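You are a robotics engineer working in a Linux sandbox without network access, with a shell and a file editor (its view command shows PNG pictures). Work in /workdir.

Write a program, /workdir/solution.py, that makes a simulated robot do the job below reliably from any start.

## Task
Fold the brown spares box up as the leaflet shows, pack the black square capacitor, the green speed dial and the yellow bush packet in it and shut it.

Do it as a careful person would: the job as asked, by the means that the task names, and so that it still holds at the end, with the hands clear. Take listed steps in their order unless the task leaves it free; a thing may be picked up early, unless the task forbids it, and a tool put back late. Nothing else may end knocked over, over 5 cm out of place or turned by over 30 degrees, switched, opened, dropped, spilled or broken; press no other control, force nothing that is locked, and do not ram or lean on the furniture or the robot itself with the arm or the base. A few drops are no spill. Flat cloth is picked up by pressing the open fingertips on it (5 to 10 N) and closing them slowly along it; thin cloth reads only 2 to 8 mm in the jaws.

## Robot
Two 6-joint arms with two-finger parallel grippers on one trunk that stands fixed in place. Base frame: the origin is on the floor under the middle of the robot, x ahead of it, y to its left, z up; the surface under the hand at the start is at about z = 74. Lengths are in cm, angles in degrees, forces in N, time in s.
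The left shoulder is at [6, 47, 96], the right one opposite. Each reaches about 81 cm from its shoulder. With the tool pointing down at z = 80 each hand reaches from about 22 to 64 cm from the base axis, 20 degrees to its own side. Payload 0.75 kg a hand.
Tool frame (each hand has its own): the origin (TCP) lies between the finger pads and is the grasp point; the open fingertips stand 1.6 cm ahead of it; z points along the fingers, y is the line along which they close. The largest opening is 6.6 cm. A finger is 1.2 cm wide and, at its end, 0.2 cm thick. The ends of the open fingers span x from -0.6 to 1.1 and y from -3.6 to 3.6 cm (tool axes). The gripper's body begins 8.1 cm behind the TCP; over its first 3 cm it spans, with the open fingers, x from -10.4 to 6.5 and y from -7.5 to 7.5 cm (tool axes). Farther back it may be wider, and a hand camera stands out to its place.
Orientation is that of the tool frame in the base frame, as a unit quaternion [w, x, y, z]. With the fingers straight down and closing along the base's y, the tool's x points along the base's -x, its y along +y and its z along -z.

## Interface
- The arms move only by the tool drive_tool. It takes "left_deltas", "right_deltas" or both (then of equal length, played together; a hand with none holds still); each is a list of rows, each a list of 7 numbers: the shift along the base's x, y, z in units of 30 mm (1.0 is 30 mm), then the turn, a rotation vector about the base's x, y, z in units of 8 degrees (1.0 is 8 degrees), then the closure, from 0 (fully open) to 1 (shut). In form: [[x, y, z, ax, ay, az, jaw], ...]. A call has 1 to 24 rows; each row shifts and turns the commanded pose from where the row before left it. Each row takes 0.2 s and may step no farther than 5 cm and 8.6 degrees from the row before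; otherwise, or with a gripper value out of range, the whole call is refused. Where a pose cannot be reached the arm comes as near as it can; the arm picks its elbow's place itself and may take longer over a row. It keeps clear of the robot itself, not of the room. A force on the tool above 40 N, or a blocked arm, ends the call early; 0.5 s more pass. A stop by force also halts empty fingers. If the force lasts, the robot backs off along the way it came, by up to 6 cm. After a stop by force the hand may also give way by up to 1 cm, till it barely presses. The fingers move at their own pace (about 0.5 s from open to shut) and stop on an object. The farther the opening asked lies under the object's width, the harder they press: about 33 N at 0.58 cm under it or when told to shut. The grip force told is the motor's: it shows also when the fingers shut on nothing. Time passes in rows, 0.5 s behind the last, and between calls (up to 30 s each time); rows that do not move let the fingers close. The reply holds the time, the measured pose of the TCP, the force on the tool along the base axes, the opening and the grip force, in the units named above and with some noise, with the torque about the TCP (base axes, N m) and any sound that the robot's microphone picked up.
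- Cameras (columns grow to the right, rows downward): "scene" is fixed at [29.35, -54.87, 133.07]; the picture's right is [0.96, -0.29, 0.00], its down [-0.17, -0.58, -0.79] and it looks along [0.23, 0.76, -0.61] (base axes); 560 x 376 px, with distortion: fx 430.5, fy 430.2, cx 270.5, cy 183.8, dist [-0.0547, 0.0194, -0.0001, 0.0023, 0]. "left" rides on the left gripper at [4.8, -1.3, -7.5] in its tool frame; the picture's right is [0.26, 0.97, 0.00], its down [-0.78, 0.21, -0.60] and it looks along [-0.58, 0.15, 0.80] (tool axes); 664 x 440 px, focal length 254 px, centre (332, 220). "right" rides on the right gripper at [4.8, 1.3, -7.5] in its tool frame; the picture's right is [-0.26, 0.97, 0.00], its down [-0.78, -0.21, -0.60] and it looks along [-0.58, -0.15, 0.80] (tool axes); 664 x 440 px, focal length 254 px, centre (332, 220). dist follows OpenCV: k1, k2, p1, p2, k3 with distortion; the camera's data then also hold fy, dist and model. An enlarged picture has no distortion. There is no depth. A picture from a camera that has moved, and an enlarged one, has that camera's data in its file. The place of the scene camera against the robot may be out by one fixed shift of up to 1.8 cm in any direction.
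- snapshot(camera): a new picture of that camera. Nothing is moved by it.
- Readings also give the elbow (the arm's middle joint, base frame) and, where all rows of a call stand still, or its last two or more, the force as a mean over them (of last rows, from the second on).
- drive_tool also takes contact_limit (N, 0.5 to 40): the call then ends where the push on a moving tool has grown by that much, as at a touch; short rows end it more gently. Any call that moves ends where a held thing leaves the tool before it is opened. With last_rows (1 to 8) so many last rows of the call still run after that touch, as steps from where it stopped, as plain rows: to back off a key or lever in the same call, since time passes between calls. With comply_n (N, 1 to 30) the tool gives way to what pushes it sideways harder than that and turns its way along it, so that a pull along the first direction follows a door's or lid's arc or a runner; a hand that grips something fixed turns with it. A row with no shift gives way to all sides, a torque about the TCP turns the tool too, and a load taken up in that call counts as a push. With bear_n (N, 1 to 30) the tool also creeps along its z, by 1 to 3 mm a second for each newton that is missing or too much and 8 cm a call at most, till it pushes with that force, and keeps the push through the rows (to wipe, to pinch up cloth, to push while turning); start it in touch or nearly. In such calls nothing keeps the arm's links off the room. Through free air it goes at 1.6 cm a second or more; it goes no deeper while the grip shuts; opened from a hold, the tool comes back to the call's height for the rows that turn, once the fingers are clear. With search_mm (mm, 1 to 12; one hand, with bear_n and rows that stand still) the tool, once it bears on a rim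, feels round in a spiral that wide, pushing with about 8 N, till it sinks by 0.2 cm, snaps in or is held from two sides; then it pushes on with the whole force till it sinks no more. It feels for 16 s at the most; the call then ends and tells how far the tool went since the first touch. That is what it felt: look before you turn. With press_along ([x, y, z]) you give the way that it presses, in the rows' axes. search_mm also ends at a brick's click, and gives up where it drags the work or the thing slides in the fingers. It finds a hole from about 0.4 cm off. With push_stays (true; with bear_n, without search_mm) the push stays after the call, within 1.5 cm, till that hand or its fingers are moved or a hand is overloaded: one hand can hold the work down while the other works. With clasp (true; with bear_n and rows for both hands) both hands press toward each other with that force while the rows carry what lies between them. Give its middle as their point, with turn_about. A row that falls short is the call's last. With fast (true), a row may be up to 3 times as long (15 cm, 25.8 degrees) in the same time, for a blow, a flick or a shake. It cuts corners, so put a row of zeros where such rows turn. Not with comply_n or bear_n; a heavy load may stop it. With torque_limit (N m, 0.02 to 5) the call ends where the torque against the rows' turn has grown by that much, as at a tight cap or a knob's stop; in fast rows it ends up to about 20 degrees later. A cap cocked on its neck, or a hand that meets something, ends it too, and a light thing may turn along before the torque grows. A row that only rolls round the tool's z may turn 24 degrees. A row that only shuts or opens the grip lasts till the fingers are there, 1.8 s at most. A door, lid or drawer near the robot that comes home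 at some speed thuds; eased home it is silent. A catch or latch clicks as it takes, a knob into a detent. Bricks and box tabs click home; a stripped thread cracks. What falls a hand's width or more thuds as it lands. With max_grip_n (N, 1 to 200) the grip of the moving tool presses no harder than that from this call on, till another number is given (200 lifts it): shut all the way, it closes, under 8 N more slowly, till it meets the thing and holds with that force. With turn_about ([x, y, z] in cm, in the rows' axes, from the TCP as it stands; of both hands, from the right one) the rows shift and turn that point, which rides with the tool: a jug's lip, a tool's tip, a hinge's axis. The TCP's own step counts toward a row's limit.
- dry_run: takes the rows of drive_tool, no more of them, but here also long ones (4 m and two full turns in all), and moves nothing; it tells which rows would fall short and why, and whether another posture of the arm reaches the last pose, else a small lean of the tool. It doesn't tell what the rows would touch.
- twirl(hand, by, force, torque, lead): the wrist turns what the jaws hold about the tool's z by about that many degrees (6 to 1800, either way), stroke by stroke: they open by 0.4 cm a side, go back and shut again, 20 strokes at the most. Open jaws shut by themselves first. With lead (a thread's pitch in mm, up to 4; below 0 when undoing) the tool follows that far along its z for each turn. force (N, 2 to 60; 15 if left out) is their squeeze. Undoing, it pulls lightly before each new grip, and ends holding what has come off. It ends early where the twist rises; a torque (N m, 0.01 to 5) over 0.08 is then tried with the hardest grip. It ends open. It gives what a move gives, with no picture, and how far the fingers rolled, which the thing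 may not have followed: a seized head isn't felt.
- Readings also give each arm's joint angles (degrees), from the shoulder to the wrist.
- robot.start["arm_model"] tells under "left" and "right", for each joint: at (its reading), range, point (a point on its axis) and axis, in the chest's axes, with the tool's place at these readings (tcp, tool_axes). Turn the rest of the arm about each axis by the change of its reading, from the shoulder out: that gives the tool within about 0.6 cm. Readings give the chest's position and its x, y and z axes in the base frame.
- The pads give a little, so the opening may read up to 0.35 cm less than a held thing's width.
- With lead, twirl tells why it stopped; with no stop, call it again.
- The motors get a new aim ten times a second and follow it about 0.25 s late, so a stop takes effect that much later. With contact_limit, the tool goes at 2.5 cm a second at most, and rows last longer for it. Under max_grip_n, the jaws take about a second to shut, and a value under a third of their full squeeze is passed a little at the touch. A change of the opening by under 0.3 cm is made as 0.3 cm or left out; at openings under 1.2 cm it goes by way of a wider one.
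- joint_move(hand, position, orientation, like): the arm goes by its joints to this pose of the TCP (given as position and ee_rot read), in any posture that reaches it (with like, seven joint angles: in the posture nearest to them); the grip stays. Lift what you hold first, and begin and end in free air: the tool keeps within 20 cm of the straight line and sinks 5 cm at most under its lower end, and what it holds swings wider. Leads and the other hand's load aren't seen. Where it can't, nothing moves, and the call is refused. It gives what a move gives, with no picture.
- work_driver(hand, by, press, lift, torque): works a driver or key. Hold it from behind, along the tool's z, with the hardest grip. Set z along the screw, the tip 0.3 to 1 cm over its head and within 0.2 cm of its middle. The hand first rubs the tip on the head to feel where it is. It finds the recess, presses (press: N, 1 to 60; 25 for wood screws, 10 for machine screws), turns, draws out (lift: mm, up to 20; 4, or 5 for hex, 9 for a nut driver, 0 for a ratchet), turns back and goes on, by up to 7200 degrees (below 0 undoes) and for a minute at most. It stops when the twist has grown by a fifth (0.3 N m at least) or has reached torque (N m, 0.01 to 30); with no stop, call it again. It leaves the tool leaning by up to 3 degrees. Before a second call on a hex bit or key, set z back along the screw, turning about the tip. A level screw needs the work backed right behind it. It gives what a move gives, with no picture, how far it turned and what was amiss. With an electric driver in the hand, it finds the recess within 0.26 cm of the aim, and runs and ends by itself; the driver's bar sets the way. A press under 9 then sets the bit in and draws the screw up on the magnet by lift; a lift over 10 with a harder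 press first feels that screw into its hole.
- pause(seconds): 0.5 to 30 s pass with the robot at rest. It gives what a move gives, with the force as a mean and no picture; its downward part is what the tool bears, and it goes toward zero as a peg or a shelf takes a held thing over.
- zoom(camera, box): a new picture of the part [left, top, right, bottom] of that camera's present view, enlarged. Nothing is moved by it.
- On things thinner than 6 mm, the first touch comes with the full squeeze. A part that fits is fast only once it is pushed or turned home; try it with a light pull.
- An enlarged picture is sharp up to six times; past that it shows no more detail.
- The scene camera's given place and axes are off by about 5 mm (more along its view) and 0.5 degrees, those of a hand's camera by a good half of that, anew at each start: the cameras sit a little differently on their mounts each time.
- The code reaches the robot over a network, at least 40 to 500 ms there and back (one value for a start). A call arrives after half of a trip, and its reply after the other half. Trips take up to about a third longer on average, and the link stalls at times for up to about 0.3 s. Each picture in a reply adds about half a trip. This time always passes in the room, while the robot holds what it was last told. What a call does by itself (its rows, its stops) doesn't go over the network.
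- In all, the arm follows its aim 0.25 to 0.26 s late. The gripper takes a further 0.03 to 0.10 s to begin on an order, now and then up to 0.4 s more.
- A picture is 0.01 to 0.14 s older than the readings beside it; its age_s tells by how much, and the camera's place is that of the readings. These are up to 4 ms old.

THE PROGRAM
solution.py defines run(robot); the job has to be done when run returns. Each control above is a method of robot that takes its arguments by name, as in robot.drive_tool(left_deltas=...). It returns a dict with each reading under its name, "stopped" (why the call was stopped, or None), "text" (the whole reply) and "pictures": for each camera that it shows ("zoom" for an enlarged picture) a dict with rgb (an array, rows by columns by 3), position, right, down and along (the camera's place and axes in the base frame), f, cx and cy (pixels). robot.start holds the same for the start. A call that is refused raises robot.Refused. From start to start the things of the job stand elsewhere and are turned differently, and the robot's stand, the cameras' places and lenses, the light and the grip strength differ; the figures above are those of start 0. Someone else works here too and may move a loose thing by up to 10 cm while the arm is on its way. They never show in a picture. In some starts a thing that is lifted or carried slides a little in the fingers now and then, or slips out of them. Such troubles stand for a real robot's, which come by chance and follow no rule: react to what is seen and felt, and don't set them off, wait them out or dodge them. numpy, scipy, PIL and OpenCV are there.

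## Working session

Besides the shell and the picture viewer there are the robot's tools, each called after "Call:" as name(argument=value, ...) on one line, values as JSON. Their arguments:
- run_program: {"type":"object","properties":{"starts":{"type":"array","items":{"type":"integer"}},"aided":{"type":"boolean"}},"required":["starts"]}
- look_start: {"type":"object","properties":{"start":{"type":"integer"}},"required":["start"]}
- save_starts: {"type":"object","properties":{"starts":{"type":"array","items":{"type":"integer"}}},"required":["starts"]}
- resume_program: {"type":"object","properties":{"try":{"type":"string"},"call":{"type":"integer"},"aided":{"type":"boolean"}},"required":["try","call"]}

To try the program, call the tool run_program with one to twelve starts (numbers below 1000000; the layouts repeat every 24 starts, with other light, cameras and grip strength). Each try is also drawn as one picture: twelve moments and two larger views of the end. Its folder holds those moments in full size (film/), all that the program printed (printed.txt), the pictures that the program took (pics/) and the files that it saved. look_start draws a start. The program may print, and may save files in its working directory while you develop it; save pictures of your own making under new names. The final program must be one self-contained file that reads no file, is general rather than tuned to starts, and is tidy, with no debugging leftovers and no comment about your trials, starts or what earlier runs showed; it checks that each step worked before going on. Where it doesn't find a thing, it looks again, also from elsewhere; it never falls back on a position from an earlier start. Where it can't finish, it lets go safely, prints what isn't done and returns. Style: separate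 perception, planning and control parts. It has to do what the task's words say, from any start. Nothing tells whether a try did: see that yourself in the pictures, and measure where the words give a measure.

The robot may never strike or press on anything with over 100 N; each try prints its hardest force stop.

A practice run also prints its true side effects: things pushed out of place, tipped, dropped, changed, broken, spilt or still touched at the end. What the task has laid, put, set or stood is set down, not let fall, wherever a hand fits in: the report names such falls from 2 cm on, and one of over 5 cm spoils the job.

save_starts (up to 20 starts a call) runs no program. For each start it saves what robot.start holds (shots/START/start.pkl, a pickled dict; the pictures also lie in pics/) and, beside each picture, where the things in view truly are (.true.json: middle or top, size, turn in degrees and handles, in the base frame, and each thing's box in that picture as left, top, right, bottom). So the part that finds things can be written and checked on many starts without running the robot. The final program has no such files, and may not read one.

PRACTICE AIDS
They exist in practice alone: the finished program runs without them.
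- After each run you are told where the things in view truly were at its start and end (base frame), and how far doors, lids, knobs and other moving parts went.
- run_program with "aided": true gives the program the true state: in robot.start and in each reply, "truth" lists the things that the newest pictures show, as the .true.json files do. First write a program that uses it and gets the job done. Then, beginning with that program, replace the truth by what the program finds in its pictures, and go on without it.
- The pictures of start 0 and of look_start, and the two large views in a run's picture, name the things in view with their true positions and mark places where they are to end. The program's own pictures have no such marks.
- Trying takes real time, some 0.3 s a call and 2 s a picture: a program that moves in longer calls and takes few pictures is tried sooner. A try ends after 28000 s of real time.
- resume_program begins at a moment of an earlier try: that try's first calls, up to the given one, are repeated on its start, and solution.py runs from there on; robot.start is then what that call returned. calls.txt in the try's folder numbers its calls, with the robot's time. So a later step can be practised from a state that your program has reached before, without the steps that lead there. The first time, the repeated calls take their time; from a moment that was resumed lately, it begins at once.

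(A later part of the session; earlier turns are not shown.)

```bash
cd /workdir; ls; ls dev; wc -l solution.py dev/*.py | tail -50
```

```text
dev
pics
runs
shots
solution.py
start0
C
L
M
R.pkl
S
__pycache__
a.png
all0.png
all1.png
b.png
build.py
cal.pkl
chk.py
ctl.py
ctl_083.py
ctl_084.py
ctl_087.py
ctl_old.py
dbg.py
dbg_old.py
e.py
e1.py
e10.py
e11.py
e12.py
e13.py
e14.py
e15.py
e16.py
e2.py
e3.py
e4.py
e5.py
e6.py
e7.py
e8.py
e9.py
ed.py
geo.py
geom.py
geom_084.py
geom_087.py
job.py
job_081.py
job_083.py
job_084.py
job_086.py
job_087.py
job_old.py
kin.py
lay.py
lib0.py
lib1.py
lib2.py
lib3.py
m.png
mont.py
o1.txt
o2.txt
opt.py
plan.py
plan_083.py
plan_084.py
plan_086.py
plan_087.py
plan_old.py
s1.py
s10.py
s11.py
s12.py
s13.py
s14.py
s15.py
s16.py
s17.py
s18.py
s19.py
s2.py
s20.py
s21.py
s22.py
s23.py
s24.py
s25.py
s3.py
s4.py
s5.py
s6.py
s7.py
s8.py
s9.py
see.py
see_083.py
see_084.py
see_086.py
see_087.py
solution_090.py
stub
t.py
t10.py
t11.py
t12.py
t13.py
t2.py
t3.py
t4.py
t5.py
t6.py
t7.py
t8.py
t9.py
vis0.py
x.py
   493 dev/plan_086.py
   504 dev/plan_087.py
   106 dev/plan_old.py
    20 dev/s1.py
     7 dev/s10.py
    10 dev/s11.py
    20 dev/s12.py
     8 dev/s13.py
    19 dev/s14.py
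    12 dev/s15.py
    20 dev/s16.py
    10 dev/s17.py
    21 dev/s18.py
    10 dev/s19.py
    26 dev/s2.py
    14 dev/s20.py
    21 dev/s21.py
     9 dev/s22.py
    11 dev/s23.py
    14 dev/s24.py
    15 dev/s25.py
    27 dev/s3.py
    26 dev/s4.py
    17 dev/s5.py
    31 dev/s6.py
    25 dev/s7.py
    12 dev/s8.py
    17 dev/s9.py
   497 dev/see.py
   481 dev/see_083.py
   488 dev/see_084.py
   483 dev/see_086.py
   484 dev/see_087.py
  2053 dev/solution_090.py
    16 dev/t.py
    23 dev/t10.py
    13 dev/t11.py
     6 dev/t12.py
    13 dev/t13.py
    13 dev/t2.py
     3 dev/t3.py
    16 dev/t4.py
     6 dev/t5.py
     8 dev/t6.py
     9 dev/t7.py
    18 dev/t8.py
     3 dev/t9.py
    14 dev/vis0.py
     7 dev/x.py
 16252 total
```

```bash
cd /workdir; cat dev/job.py
```

```text
from collections import Counter
from collections.abc import Callable
from contextlib import suppress
from itertools import takewhile
from see import *
from ctl import *

# ---------------------------------------------------------------- the job

EMPTY = 0.3     # the jaws read less than this when they hold nothing
# Where the box has to lie (x, y, yaw) for the arms to get at its parts.
FAR_WORK, WALL_WORK, PACKING, LID_WORK = (34.5, 13.5, 0), (41.3, 8.4, -3), (35, -3, 0), (39.8, -5.5, -4)
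EARS = {'far front ear': 140, 'near front ear': 132, 'far back ear': 133, 'near back ear': 131}     # how far each is swept
BACK_EARS = {'far back ear': (60, 111), 'near back ear': (60, 111)}
# How the creases may lie after an attempt at the front wall, and at the lid.
WALL_STATES = ({'front': (86, 92), 'top': (76, 84), 'inner': (96, 104)},
               {'front': (30, 70), 'top': (0, 20), 'inner': (10, 60)}, {'front': (35, 92), 'top': (15, 66), 'inner': (50, 125)})
LID_STATES = ({'back': (86, 92), 'lid': (68, 98), 'flap': (84, 110)}, {'back': (10, 40), 'lid': (0, 2), 'flap': (50, 80)},
              {'back': (36, 54), 'lid': (0, 30), 'flap': (50, 80)}, {'back': (44, 60), 'lid': (28, 64), 'flap': (20, 80)})


class Skills:
    """The things that the hands can do to the box. Each ends with the fingertips up in the air."""

    def __init__(self, robot):
        self.hands = Hands(robot)
        self.arms = self.hands.arms
        self.eyes = Eyes(robot, self.arms)
        self.box = Box(38, 10, 0)
        self.locked, self.pressed_home = False, False
        self.tried, self.creased = Counter(), Counter()
        self.views, self.items, self.missed = [], {}, None

    def travel(self, *stances):
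        now = {side: arm.aim for side, arm in self.arms.items()}
        for stance in stances:
            arm = self.arms[stance.side]
            arm.finger, arm.width = stance.finger, stance.ready.width
        widths = {side: arm.width for side, arm in self.arms.items()}
        for leg in plan_route(now, {stance.side: stance.start for stance in stances}, widths, self.box.rims()):
            self.hands.swing({self.arms[side]: q for side, q in leg.items()})

    def views_from(self, stances):
        self.travel(*stances)
        return [self.eyes.take(stance.side) for stance in stances]

    def look(self, guesses=({},)):
        """Stands back and sees how the box is now. A front wall that has clicked home needs no guessing."""
        fits, guesses = [], [guess for guess in guesses if not (self.locked and 'top' in guess)] or [{}]
        for focus, distance in (((-2, 4), 40), ((0, 0), 43), ((0, 12), 43)):
            with suppress(Trouble):
                fits.append(self.eyes.track(self.views_from(plan_look(self.box, focus, distance)), self.box, guesses))
                if fits[-1].quality > 0.75:
                    break
        fit = max(fits, key=lambda fit: fit.quality, default=None)
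        if fit is None or fit.quality < 0.5:
            raise Trouble('the box is not to be seen')
        self.box, self.views = fit.box, fit.views

    def glance(self, stances, unsure=(), views=None):
        """Makes sure, from where the hands are, that the box lies as the stances expect."""
        fit = self.eyes.confirm(views or [self.eyes.take(stance.side) for stance in stances], self.box, dict(unsure))
        if fit.shown > 30 and fit.quality < 0.42:
            raise Trouble('the box has moved')
        for stance in stances:
            stance.follow_box(self.box, fit.box)
        self.box = fit.box

    def arrange(self, spot, planner, *details):
        """The plan for a piece of work. The box is first moved to the spot if it lies badly for it."""
        for _ in range(6):
            if self.box.is_near(*spot, 6 if self.locked else 9):
                with suppress(Trouble):
                    return planner(self.box, *details)
            (self.carry if self.locked else self.drag)(plan_spot(self.box, spot, planner, *details))
            self.look()
        raise Trouble('the box does not come to lie where the arms get at it')

    def descend(self, points):
        """Takes the tip of each stance over its point, and down to it."""
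        arms = {stance: self.arms[stance.side] for stance in points}
        self.hands.play({arms[stance]: arms[stance].rows_along([Step(vec(*point[:2], max(arms[stance].tip[2], point[2])), stance.steps[0].axes),
                                                               Step(point + UP)], 3) for stance, point in points.items()})
        self.hands.settle({arms[stance]: point for stance, point in points.items()})
        return list(arms.values())

    def alight(self, points):
        arms = self.descend({stance: point + UP * 0.8 for stance, point in points.items()})
        self.hands.land(arms)
        return arms

    def rise(self, *arms):
        self.hands.back_off({arm: UP * max(3, CLEAR_Z - arm.tip[2]) for arm in arms})

    def begin(self, worker, holder, newtons, brace=ZERO):
        """Brings both hands over the box, and has the holder press it on the table."""
        self.travel(worker, holder)
        self.glance((worker, holder))
        held, = self.alight({holder: holder.steps[0].point})
        self.hands.press(held, newtons, brace)
        self.glance((worker,))
        return self.arms[worker.side], held

    def drag(self, spot):
        """Slides the blank toward the spot with both hands."""
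        hands, newtons = self.hands, 14
        goal = Box(*spot[:2], self.box.yaw + np.clip(spot[2] - self.box.yaw, -28, 28), self.box.angles)
        stances = plan_drag(self.box, goal)
        self.travel(*stances)
        self.glance(stances)
        arms = self.alight({stance: stance.steps[0].point for stance in stances})
        ends = {arm: goal.at(*self.box.local(arm.tip)) for arm in arms}
        hands.load(arms, newtons)
        downs = {arm: arm.push for arm in arms}
        try:
            for _ in range(4):
                lags = {arm: (end - arm.tip) * vec(1, 1, 0) for arm, end in ends.items()}
                most = max(map(np.linalg.norm, lags.values()))
                if most < 0.6:
                    break
                hands.bear({arm: [Step(arm.target + lag * 0.1, push=downs[arm] + lag / most * newtons / 2, rows=4),
                                  Step(arm.target + lag, rows=int(most / 0.4) + 2)] for arm, lag in lags.items()}, newtons)
            hands.bear({arm: [Step(push=downs[arm], rows=3)] for arm in arms}, newtons)
        finally:
            self.box = goal.shifted(np.mean([arm.tip - end for arm, end in ends.items()], 0))
        self.rise(*arms)

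    def pry(self, fold, stance, preload, newtons=12):
        """Presses a pad against the panel's cut edge and lifts it by friction."""
        hands, inward = self.hands, self.box.axes @ fold.inward
        arm, = self.alight({stance: self.box.at(*fold.pry_at) - inward * (fold.width + 1.2)})
        start, along = arm.tip, np.cross(UP, inward)
        onward = lambda shift: arm.target + shift - along * 0.6 * ((arm.tip - start) @ along)
        past_edge = lambda: (arm.tip - start) @ inward > 2.3
        for count in range(6):
            before = arm.tip
            hands.bear({arm: [Step(onward(inward * 0.7), rows=3)]}, 2)
            if count and (arm.tip - before) @ inward < 0.25 or past_edge():
                break
        for _ in range(3):
            missing = preload + arm.force @ inward
            if missing < 2 or past_edge():
                break
            hands.bear({arm: [Step(push=arm.push + inward * missing * 0.8, rows=4)]}, 2)
        floor, angle = arm.tip[2], 0
        for _ in range(0 if past_edge() else 12):
            to_crease, before = inward * cosd(angle) - UP * sind(angle), arm.tip
            hands.bear({arm: [Step(onward((inward * sind(angle + 5) + UP * cosd(angle + 5)) * 0.7), rows=4)]}, newtons, to_crease)
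            angle = np.degrees(np.arcsin(np.clip((arm.tip[2] - floor) / fold.width, 0, 1)))
            if angle > 50 or (arm.tip - before) @ to_crease > 1.2:
                break
        hands.back_off({arm: -inward * 4 + UP})
        hands.move(arm, Step(vec(*arm.tip[:2], CLEAR_Z + 1)))

    def crease(self, fold, stance, limit, dwell):
        """Folds a lifted panel over to the limit, so far that it springs back to about upright."""
        hands, box = self.hands, self.box
        inward, angle = box.axes @ fold.inward, np.clip(box.angles[fold.name], 25, 75)
        point = lambda a: fold.point(box, fold.crease_at, a)
        step = lambda a: Step(point(a), push=(inward * sind(a) + UP * cosd(a)) * np.interp(a, (angle, 170), (1, 8)))
        arm, = self.descend({stance: point(angle) - inward * 1.5})
        hands.move(arm, *map(step, np.arange(angle + 5, limit, 7)), step(limit), pace=0.7)
        hands.wait(dwell)
        self.creased[fold.name] += 1
        hands.move(arm, *map(step, np.arange(limit - 10, 85, -10)), Step(point(80) - inward * 1.5, push=ZERO), pace=1)
        self.rise(arm)

    def fold(self, name, spot, limit=None, dwell=0):
        """Lifts a panel off the table and, with a limit, creases it."""
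        fold = replace(FOLDS[name], twist=(15, 6)[self.tried[name] % 2])
        self.tried[name] += 1
        worker, holder = self.arrange(spot, plan_fold, fold, limit or 60)
        _, held = self.begin(worker, holder, 23, -6 * self.box.axes @ fold.inward)
        lifted = 17 if limit else 10
        for more in (0, 0, -3):
            if self.box.angles[name] < lifted:
                self.pry(fold, worker, fold.preload + more)
                target = fold.point(self.box, fold.pry_at, 0) + self.box.axes @ fold.inward * 4
                peeks = [plan_peek(self.box, target, holder, headings) for headings in ((100, 90, 110, 80, 70), (45, 60, 30))]
                self.glance((worker,), {name: (0, 80)}, [self.views_from([peek])[0] for peek in peeks])
                if limit or self.box.angles[name] < lifted:
                    self.travel(worker)
        if limit and self.box.angles[name] >= lifted:
            self.crease(fold, worker, limit, dwell)
            self.box = self.box.folded({name: 0.58 * limit})
        self.rise(held)

    def fold_ear(self, name, reach):
        """Sweeps an ear of a standing side wall into the box."""
        worker, holder = self.arrange(LID_WORK if self.locked else WALL_WORK, plan_ear, name)
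        arm, held = self.begin(worker, holder, 14)
        point = lambda *where: ear_point(self.box, name, *where)
        first = min(self.box.angles[name], 60)
        self.descend({worker: point(first - 40, 5.5)})
        angles = np.linspace(max(first, 0), reach, int(reach - max(first, 0)) // 17 + 1)
        self.hands.follow({arm: [Step(point(a), width=np.interp(a, (0, 50), (OPEN, 3.5))) for a in angles]}, 0.6)
        self.hands.wait(8)
        self.creased[name] += 1
        self.hands.move(arm, *[Step(point(a)) for a in np.arange(reach - 15, 29, -15)], Step(point(20, 5)), pace=1)
        self.box = self.box.folded({name: 85})
        self.rise(arm)
        self.rise(held)

    def nudge(self, name, angle):
        worker, holder = self.arrange(WALL_WORK, plan_nudge, name, angle)
        arm, held = self.begin(worker, holder, 14)
        start, end = (step.point for step in worker.steps)
        self.descend({worker: start})
        self.hands.follow({arm: [Step(point) for point in np.linspace(start, end, 4)[1:]]}, 0.5)
        self.hands.move(arm, Step(start), pace=0.6)
        self.rise(arm)
        self.rise(held)

    def pull(self):
        """Raises the front wall by the inner wall."""
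        hands = self.hands
        worker, holder = self.arrange(WALL_WORK, plan_pull)
        arm, held = self.begin(worker, holder, 20)
        steps, box = worker.steps, self.box
        self.descend({worker: steps[0].point})
        upright = [Step(FOLDS['inner'].point(box, (0, -13.5), a)) for a in np.arange(box.angles['inner'] + 3, 58, 13)]
        hands.follow({arm: upright + [Step(steps[1].point)]}, 0.6)
        hands.move(arm, Step(width=0.0, rows=10), Step(rows=3))
        hands.follow({arm: steps[2:]}, 0.5)
        hands.wait(10)
        hands.move(arm, Step(width=2.0, rows=4), Step(arm.target - box.axes @ Y * 3, width=OPEN), pace=0.6)
        self.box = box.folded({'front': 50, 'top': 2, 'inner': 20})
        self.rise(arm)
        self.rise(held)

    def roll(self):
        """Rolls the inner wall over the ears, clamps it, and presses on the rim till the tabs click."""
        hands = self.hands
        worker, holder, presser = self.arrange(WALL_WORK, plan_roll)
        planned, clicks = self.box, hands.clicks
        clicked = lambda: hands.clicks >= clicks + 2
        arm, held = self.begin(worker, holder, 15)
        self.descend({worker: worker.steps[0].point})
        try:
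            hands.follow({arm: worker.steps[1:]}, 0.5)
            arm.finger = -arm.finger
            hands.move(arm, Step(width=0.0, rows=8), Step(rows=4))
            self.rise(held)
            drawn = self.box.axes @ Y * (self.box.local(arm.tip)[1] + CLAMP_Y)
            self.box = self.box.shifted(drawn).folded({'front': 90, 'top': 70, 'inner': 110})
            presser.follow_box(planned, self.box)
            self.travel(presser)
            hands.settle({held: presser.steps[0].point + UP * 1.2})
            hands.land([held])
            hands.move(arm, Step(width=0.0, rows=2), max_grip_n=5)
            for newtons in takewhile(lambda _: not clicked(), (20, 23, 26, 28)):
                hands.press(held, newtons)
                for _ in takewhile(lambda _: not clicked(), range(2)):
                    hands.move(arm, Step(width=2.5, rows=4), Step(rows=3), max_grip_n=200)
                    hands.move(arm, Step(width=0.0, rows=4), Step(rows=4))
        finally:
            self.locked = clicked()
        hands.move(arm, Step(width=3.0, rows=5), max_grip_n=200)
        self.rise(arm)
        hands.back_off({held: UP * 4})
        hands.move(held, Step(presser.ready.point))
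        if self.locked:
            self.box = self.box.folded({'front': 90, 'top': 81, 'inner': 99, 'near front ear': 90, 'far front ear': 90})

    def carry(self, spot):
        """Takes the tray by a side wall and slides it to the spot."""
        hands, goal = self.hands, Box(*spot, self.box.angles)
        stance = plan_carry(self.box, goal)
        self.travel(stance, resting(OTHER[stance.side]))
        self.glance((stance,))
        arm, = self.descend({stance: stance.steps[0].point})
        hands.move(arm, Step(width=0.0, rows=8), Step(rows=3))
        end = goal.at(*self.box.local(arm.tip))
        hands.move(arm, Step(end, goal.axes @ self.box.axes.T @ arm.axes), pace=0.8)
        hands.move(arm, Step(arm.target + (end - arm.tip) * vec(1, 1, 0)), Step(width=3.0, rows=5))
        self.box = goal
        self.rise(arm)

    def seek(self, item):
        """Finds the item in the last views of the box, or else from one place after another.

        Where a close look has just missed the item, the views of the box are believed only if it is in there."""
        views, self.items = self.views, {}
        for spot in ((58, 10), (56, -4), (58, 26), (44, 22), (40, -6), (32, 20), None):
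            seen = [find_item(views, each, self.box, vec(50, 10), 34) for each in ITEMS]
            self.items |= {each.name: each for each in seen if each}
            found = self.items.get(item.name)
            if found and (self.missed != item.name or views is not self.views or self.box.covers(found.place)):
                return found
            self.items.pop(item.name, None)
            with suppress(Trouble):
                views = self.views_from(plan_item_look(self.box, vec(*spot, TABLE_Z))) if spot else []
        return None

    def reach_for(self, item):
        """Brings the open fingers round the item. Returns the stances for its old place and for its place in the box."""
        hands, others = self.hands, [other for other in self.items.values() if other.name != item.name]
        for _ in range(3):
            take, put = plan_pack(self.box, item, others)
            self.travel(take, resting(OTHER[take.side]))
            expected, item = item, find_item([self.eyes.take(take.side)], item, self.box, item.place, 12)
            if item is None and self.missed != expected.name:
                self.missed = expected.name
                raise Trouble('it is not where it was')
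            item, self.missed = item or expected, None
            if np.linalg.norm(item.place - expected.place) < 1.5 and abs(wrap(2 * (item.yaw - expected.yaw))) < 30:
                break
        arm, step = self.arms[take.side], take.steps[0]
        point = step.point + item.place - expected.place
        hands.move(arm, Step(width=step.width))
        self.alight({take: point})
        point[2] = arm.tip[2] + (0.8 if item.foot else 0.3)
        hands.back_off({arm: UP * 1.5})
        hands.settle({arm: point}, 0.2)
        take.ready = replace(take.ready, width=0.0)
        return take, put

    def set_down(self, stance):
        """Lowers what the hand holds till it rests, and lets go."""
        arm = self.arms[stance.side]
        if arm.opening > EMPTY:
            self.alight({stance: stance.steps[0].point + UP * 0.8})
        width = min(OPEN, arm.opening + 1.5)
        self.hands.move(arm, Step(width=width, rows=3), Step(rows=3), max_grip_n=200)
        self.rise(arm)

    def pack(self, item):
        """Carries the item into the box. What cannot be taken there is put back."""
        take, put = self.reach_for(item)
        arm = self.arms[take.side]
        try:
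            self.hands.move(arm, Step(width=0.0), Step(rows=8), max_grip_n=item.squeeze)
            self.hands.move(arm, Step(vec(*arm.target[:2], CLEAR_Z + 1)), pace=1.2)
            if arm.opening > EMPTY:
                self.travel(put)
                self.glance((put,))
            self.set_down(put)
        except Trouble:
            if arm.width == 0 and arm.opening > EMPTY:
                self.rise(arm)
                self.travel(take)
                self.set_down(take)
            raise

    def lift_lid(self):
        """Draws the lid up by its flap, so that it stays far enough off the table for a finger to get under it."""
        hands = self.hands
        worker, holder = self.arrange(LID_WORK, plan_lift)
        arm, held = self.begin(worker, holder, 18)
        self.descend({worker: worker.steps[0].point})
        steps = [replace(step, width=0.0) for step in worker.steps]
        hands.move(arm, Step(width=0.0, rows=8), Step(rows=3))
        hands.follow({arm: steps[1:]}, 0.8)
        hands.wait(8)
        hands.move(arm, *steps[-2:2:-1], Step(width=4.0, rows=5), pace=0.8)
        hands.back_off({arm: -arm.axes[:, 2] * 5})
        self.box = self.box.folded({'back': 22})
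        self.rise(held)

    def shut(self):
        """Swings the lid over, tucks its flap in behind the front wall, and presses it home."""
        hands = self.hands
        worker, holder = self.arrange(LID_WORK, plan_shut)
        arm, helper = self.begin(worker, holder, 18)
        self.descend({worker: worker.steps[0].point})
        hands.follow({arm: worker.steps[1:-1]}, 0.9)
        hands.settle({arm: worker.steps[-2].point}, 0.3)
        hands.back_off({helper: UP * 1.2})
        hands.move(helper, Step(helper.tip - helper.axes[:, 2] * 5), Step(self.box.at(-10, -14, 12)))
        self.box = self.box.folded({'back': 90, 'lid': HALF_SHUT})
        peek = plan_peek(self.box, self.box.at(0, -2, 7), worker)
        self.travel(peek)
        self.glance((peek,), {'lid': (37, 76)})
        tucker, offset = plan_tuck(self.box), lid_angle(self.box, arm.tip) - self.box.angles['lid']
        lid = lambda: lid_angle(self.box, arm.tip) - offset
        closing = lambda angles: (straddling(self.box, angle + offset, worker.finger) for angle in angles)
        self.travel(tucker)
        hands.settle({helper: tucker.steps[0].point})
        hands.follow({helper: tucker.steps[1:-1]}, 0.5)
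        angles = np.arange(lid() + 4, 100, 4)
        free = takewhile(lambda _: lid() < 77 and np.linalg.norm(arm.force) < 20, angles)
        hands.follow({arm: closing(free), helper: (Step(tucking(self.box, lid() + 4)) for _ in angles)}, 0.5)
        hands.move(helper, Step(helper.target - self.box.axes @ Y * 4 + UP * 3), pace=1)
        hands.follow({arm: closing((85, 88))}, 0.5)
        self.box = self.box.folded({'lid': 86, 'flap': 94})
        self.press_lid()
        hands.back_off({arm: -arm.axes[:, 2] * 6})

    def press_lid(self):
        stance = plan_lid_press(self.box)
        self.travel(stance)
        arm, = self.descend({stance: stance.steps[0].point})
        self.hands.move(arm, stance.steps[1], pace=0.5)
        self.hands.land([arm], 5)
        self.hands.wait(12)
        self.pressed_home = arm.tip[2] < TABLE_Z + 6.5
        self.rise(arm)

    def recover(self):
        """Lets go of whatever the hands touch, and lifts them."""
        low = [arm for arm in self.arms.values() if arm.tip[2] < CLEAR_Z + 9]
        for arm in low:
            arm.width = min(OPEN, arm.opening + 1.5)
            with suppress(Trouble):
                self.hands.play({arm: [arm.row()] * 5}, max_grip_n=200)
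        for arm in low:
            for count, shift in enumerate((UP * 1.5, -arm.axes[:, 2] * 4, UP * 3, UP * 3, UP * 3, UP * 3)):
                if count < 3 or arm.tip[2] < CLEAR_Z:
                    with suppress(Trouble):
                        self.hands.withdraw(arm, shift)


@dataclass
class Task:
    """A step of the job: how to tell that it is done, how to make an attempt, and how the creases may lie after one."""
    what: str
    done: Callable
    attempt: Callable
    guesses: tuple = ({},)
    tries: int = 8


class Job(Skills):
    """The order of the work. Each step is tried, looked at, and tried again if it has not worked."""

    def ensure(self, task):
        for count in range(task.tries):
            if task.done():
                return
            try:
                task.attempt(count)
            except Trouble as trouble:
                print(f'While trying to {task.what}: {trouble}')
                self.recover()
            self.look(task.guesses)
        if not task.done():
            raise Trouble(f'could not {task.what}')

    def find_box(self):
        for guess in ((38, 10), (36, 24), (44, 0), (48, 14)):
            self.box = Box(*guess, 0)
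            views = self.views_from(plan_look(self.box, (0, 6), 42))
            box = self.eyes.discover(views, self.box)
            if box is not None:
                self.box = box
                for pair in plan_calibration(box):
                    views += self.views_from(pair)
                box = self.eyes.calibrate(views, box)
            if box is not None:
                self.box = box
                return self.look()
        raise Trouble('the flat box is not to be seen')

    def folding(self, name, least, attempt, unsure, what=None):
        return Task(what or f'fold the {name}', lambda: self.box.angles[name] >= least, attempt, (unsure,))

    def side_task(self, name, spot):
        ears = {ear: (-48, 12) for ear in EARS if PANELS[ear][0] == name}
        return self.folding(name, 74, lambda _: self.fold(name, spot, 152 + 5 * self.creased[name], 10), {name: (0, 110)} | ears)

    def ear_task(self, name):
        return self.folding(name, 80, lambda _: self.fold_ear(name, EARS[name] + 10 * min(self.creased[name], 2)), {name: (-20, 124)})

    def wing_task(self, name):
        return self.folding(name, 87, lambda _: self.fold(name, LID_WORK, 170, 1 + 4 * self.creased[name]), {name: (0, 115)})

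    def item_task(self, item):
        def packed():
            found = self.seek(item)
            return found is not None and self.box.covers(found.place, 1)

        def attempt(count):
            if item.name not in self.items:
                self.carry(PACKING + Y * 12 * (count % 2))
            elif not count and not self.box.is_near(*PACKING, 15):
                self.carry(PACKING)
            else:
                self.pack(self.items[item.name])
        return Task(f'pack the {item.name}', packed, attempt)

    def stand_sides(self, *wanted):
        """Nudges each side wall once for each of these angles that it falls short of."""
        for name, (count, least) in product(SIDES, enumerate(wanted)):
            if self.box.angles[name] < least:
                self.nudge(name, 97 + 6 * count)
                self.look()

    def raise_front(self, _):
        self.stand_sides(82, 82)
        self.pull()

    def lock_front(self, _):
        self.stand_sides(89, 85)
        self.roll()

    def raise_back(self, count):
        """An ear that stands out over the back wall would hold it down."""
        for name in BACK_EARS:
            if self.box.angles[name] < 86 + 4 * min(count, 2):
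                self.fold_ear(name, 112)
                self.look((BACK_EARS,))
        self.lift_lid()

    def is_shut(self):
        return self.pressed_home and self.box.angles['back'] > 80 and self.box.angles['back'] + self.box.angles['lid'] > 175

    def close_lid(self, _):
        if self.box.angles['back'] > 80 and self.box.angles['lid'] > 74:
            self.press_lid()
        else:
            self.shut()

    def tasks(self):
        return [self.side_task('far side', FAR_WORK),
                self.folding('inner', 10, lambda _: self.fold('inner', FAR_WORK), {'inner': (0, 60)}, 'lift the inner wall'),
                self.side_task('near side', WALL_WORK),
                *map(self.ear_task, EARS),
                self.folding('front', 35, self.raise_front, {'front': (0, 80), 'inner': (0, 70)}, 'raise the front wall'),
                Task('lock the front wall', lambda: self.locked, self.lock_front, WALL_STATES),
                *map(self.item_task, ITEMS),
                *map(self.wing_task, ('far wing', 'near wing')),
                self.folding('flap', 55, lambda _: self.fold('flap', LID_WORK, 128 + 6 * self.creased['flap']),
                             {'flap': (0, 110)} | BACK_EARS),
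                self.folding('back', 13, self.raise_back, {'back': (0, 60)} | BACK_EARS, 'raise the lid'),
                Task('shut the lid', self.is_shut, self.close_lid, LID_STATES)]


def run(robot):
    job = Job(robot)
    left = job.tasks()
    try:
        job.find_box()
        while left:
            job.ensure(left[0])
            left.pop(0)
        print('The box is folded, packed and shut.')
    except (Trouble, robot.Refused) as trouble:
        job.recover()
        print(f'Stopped: {trouble}. Not done: {", ".join(task.what for task in left)}.')
```

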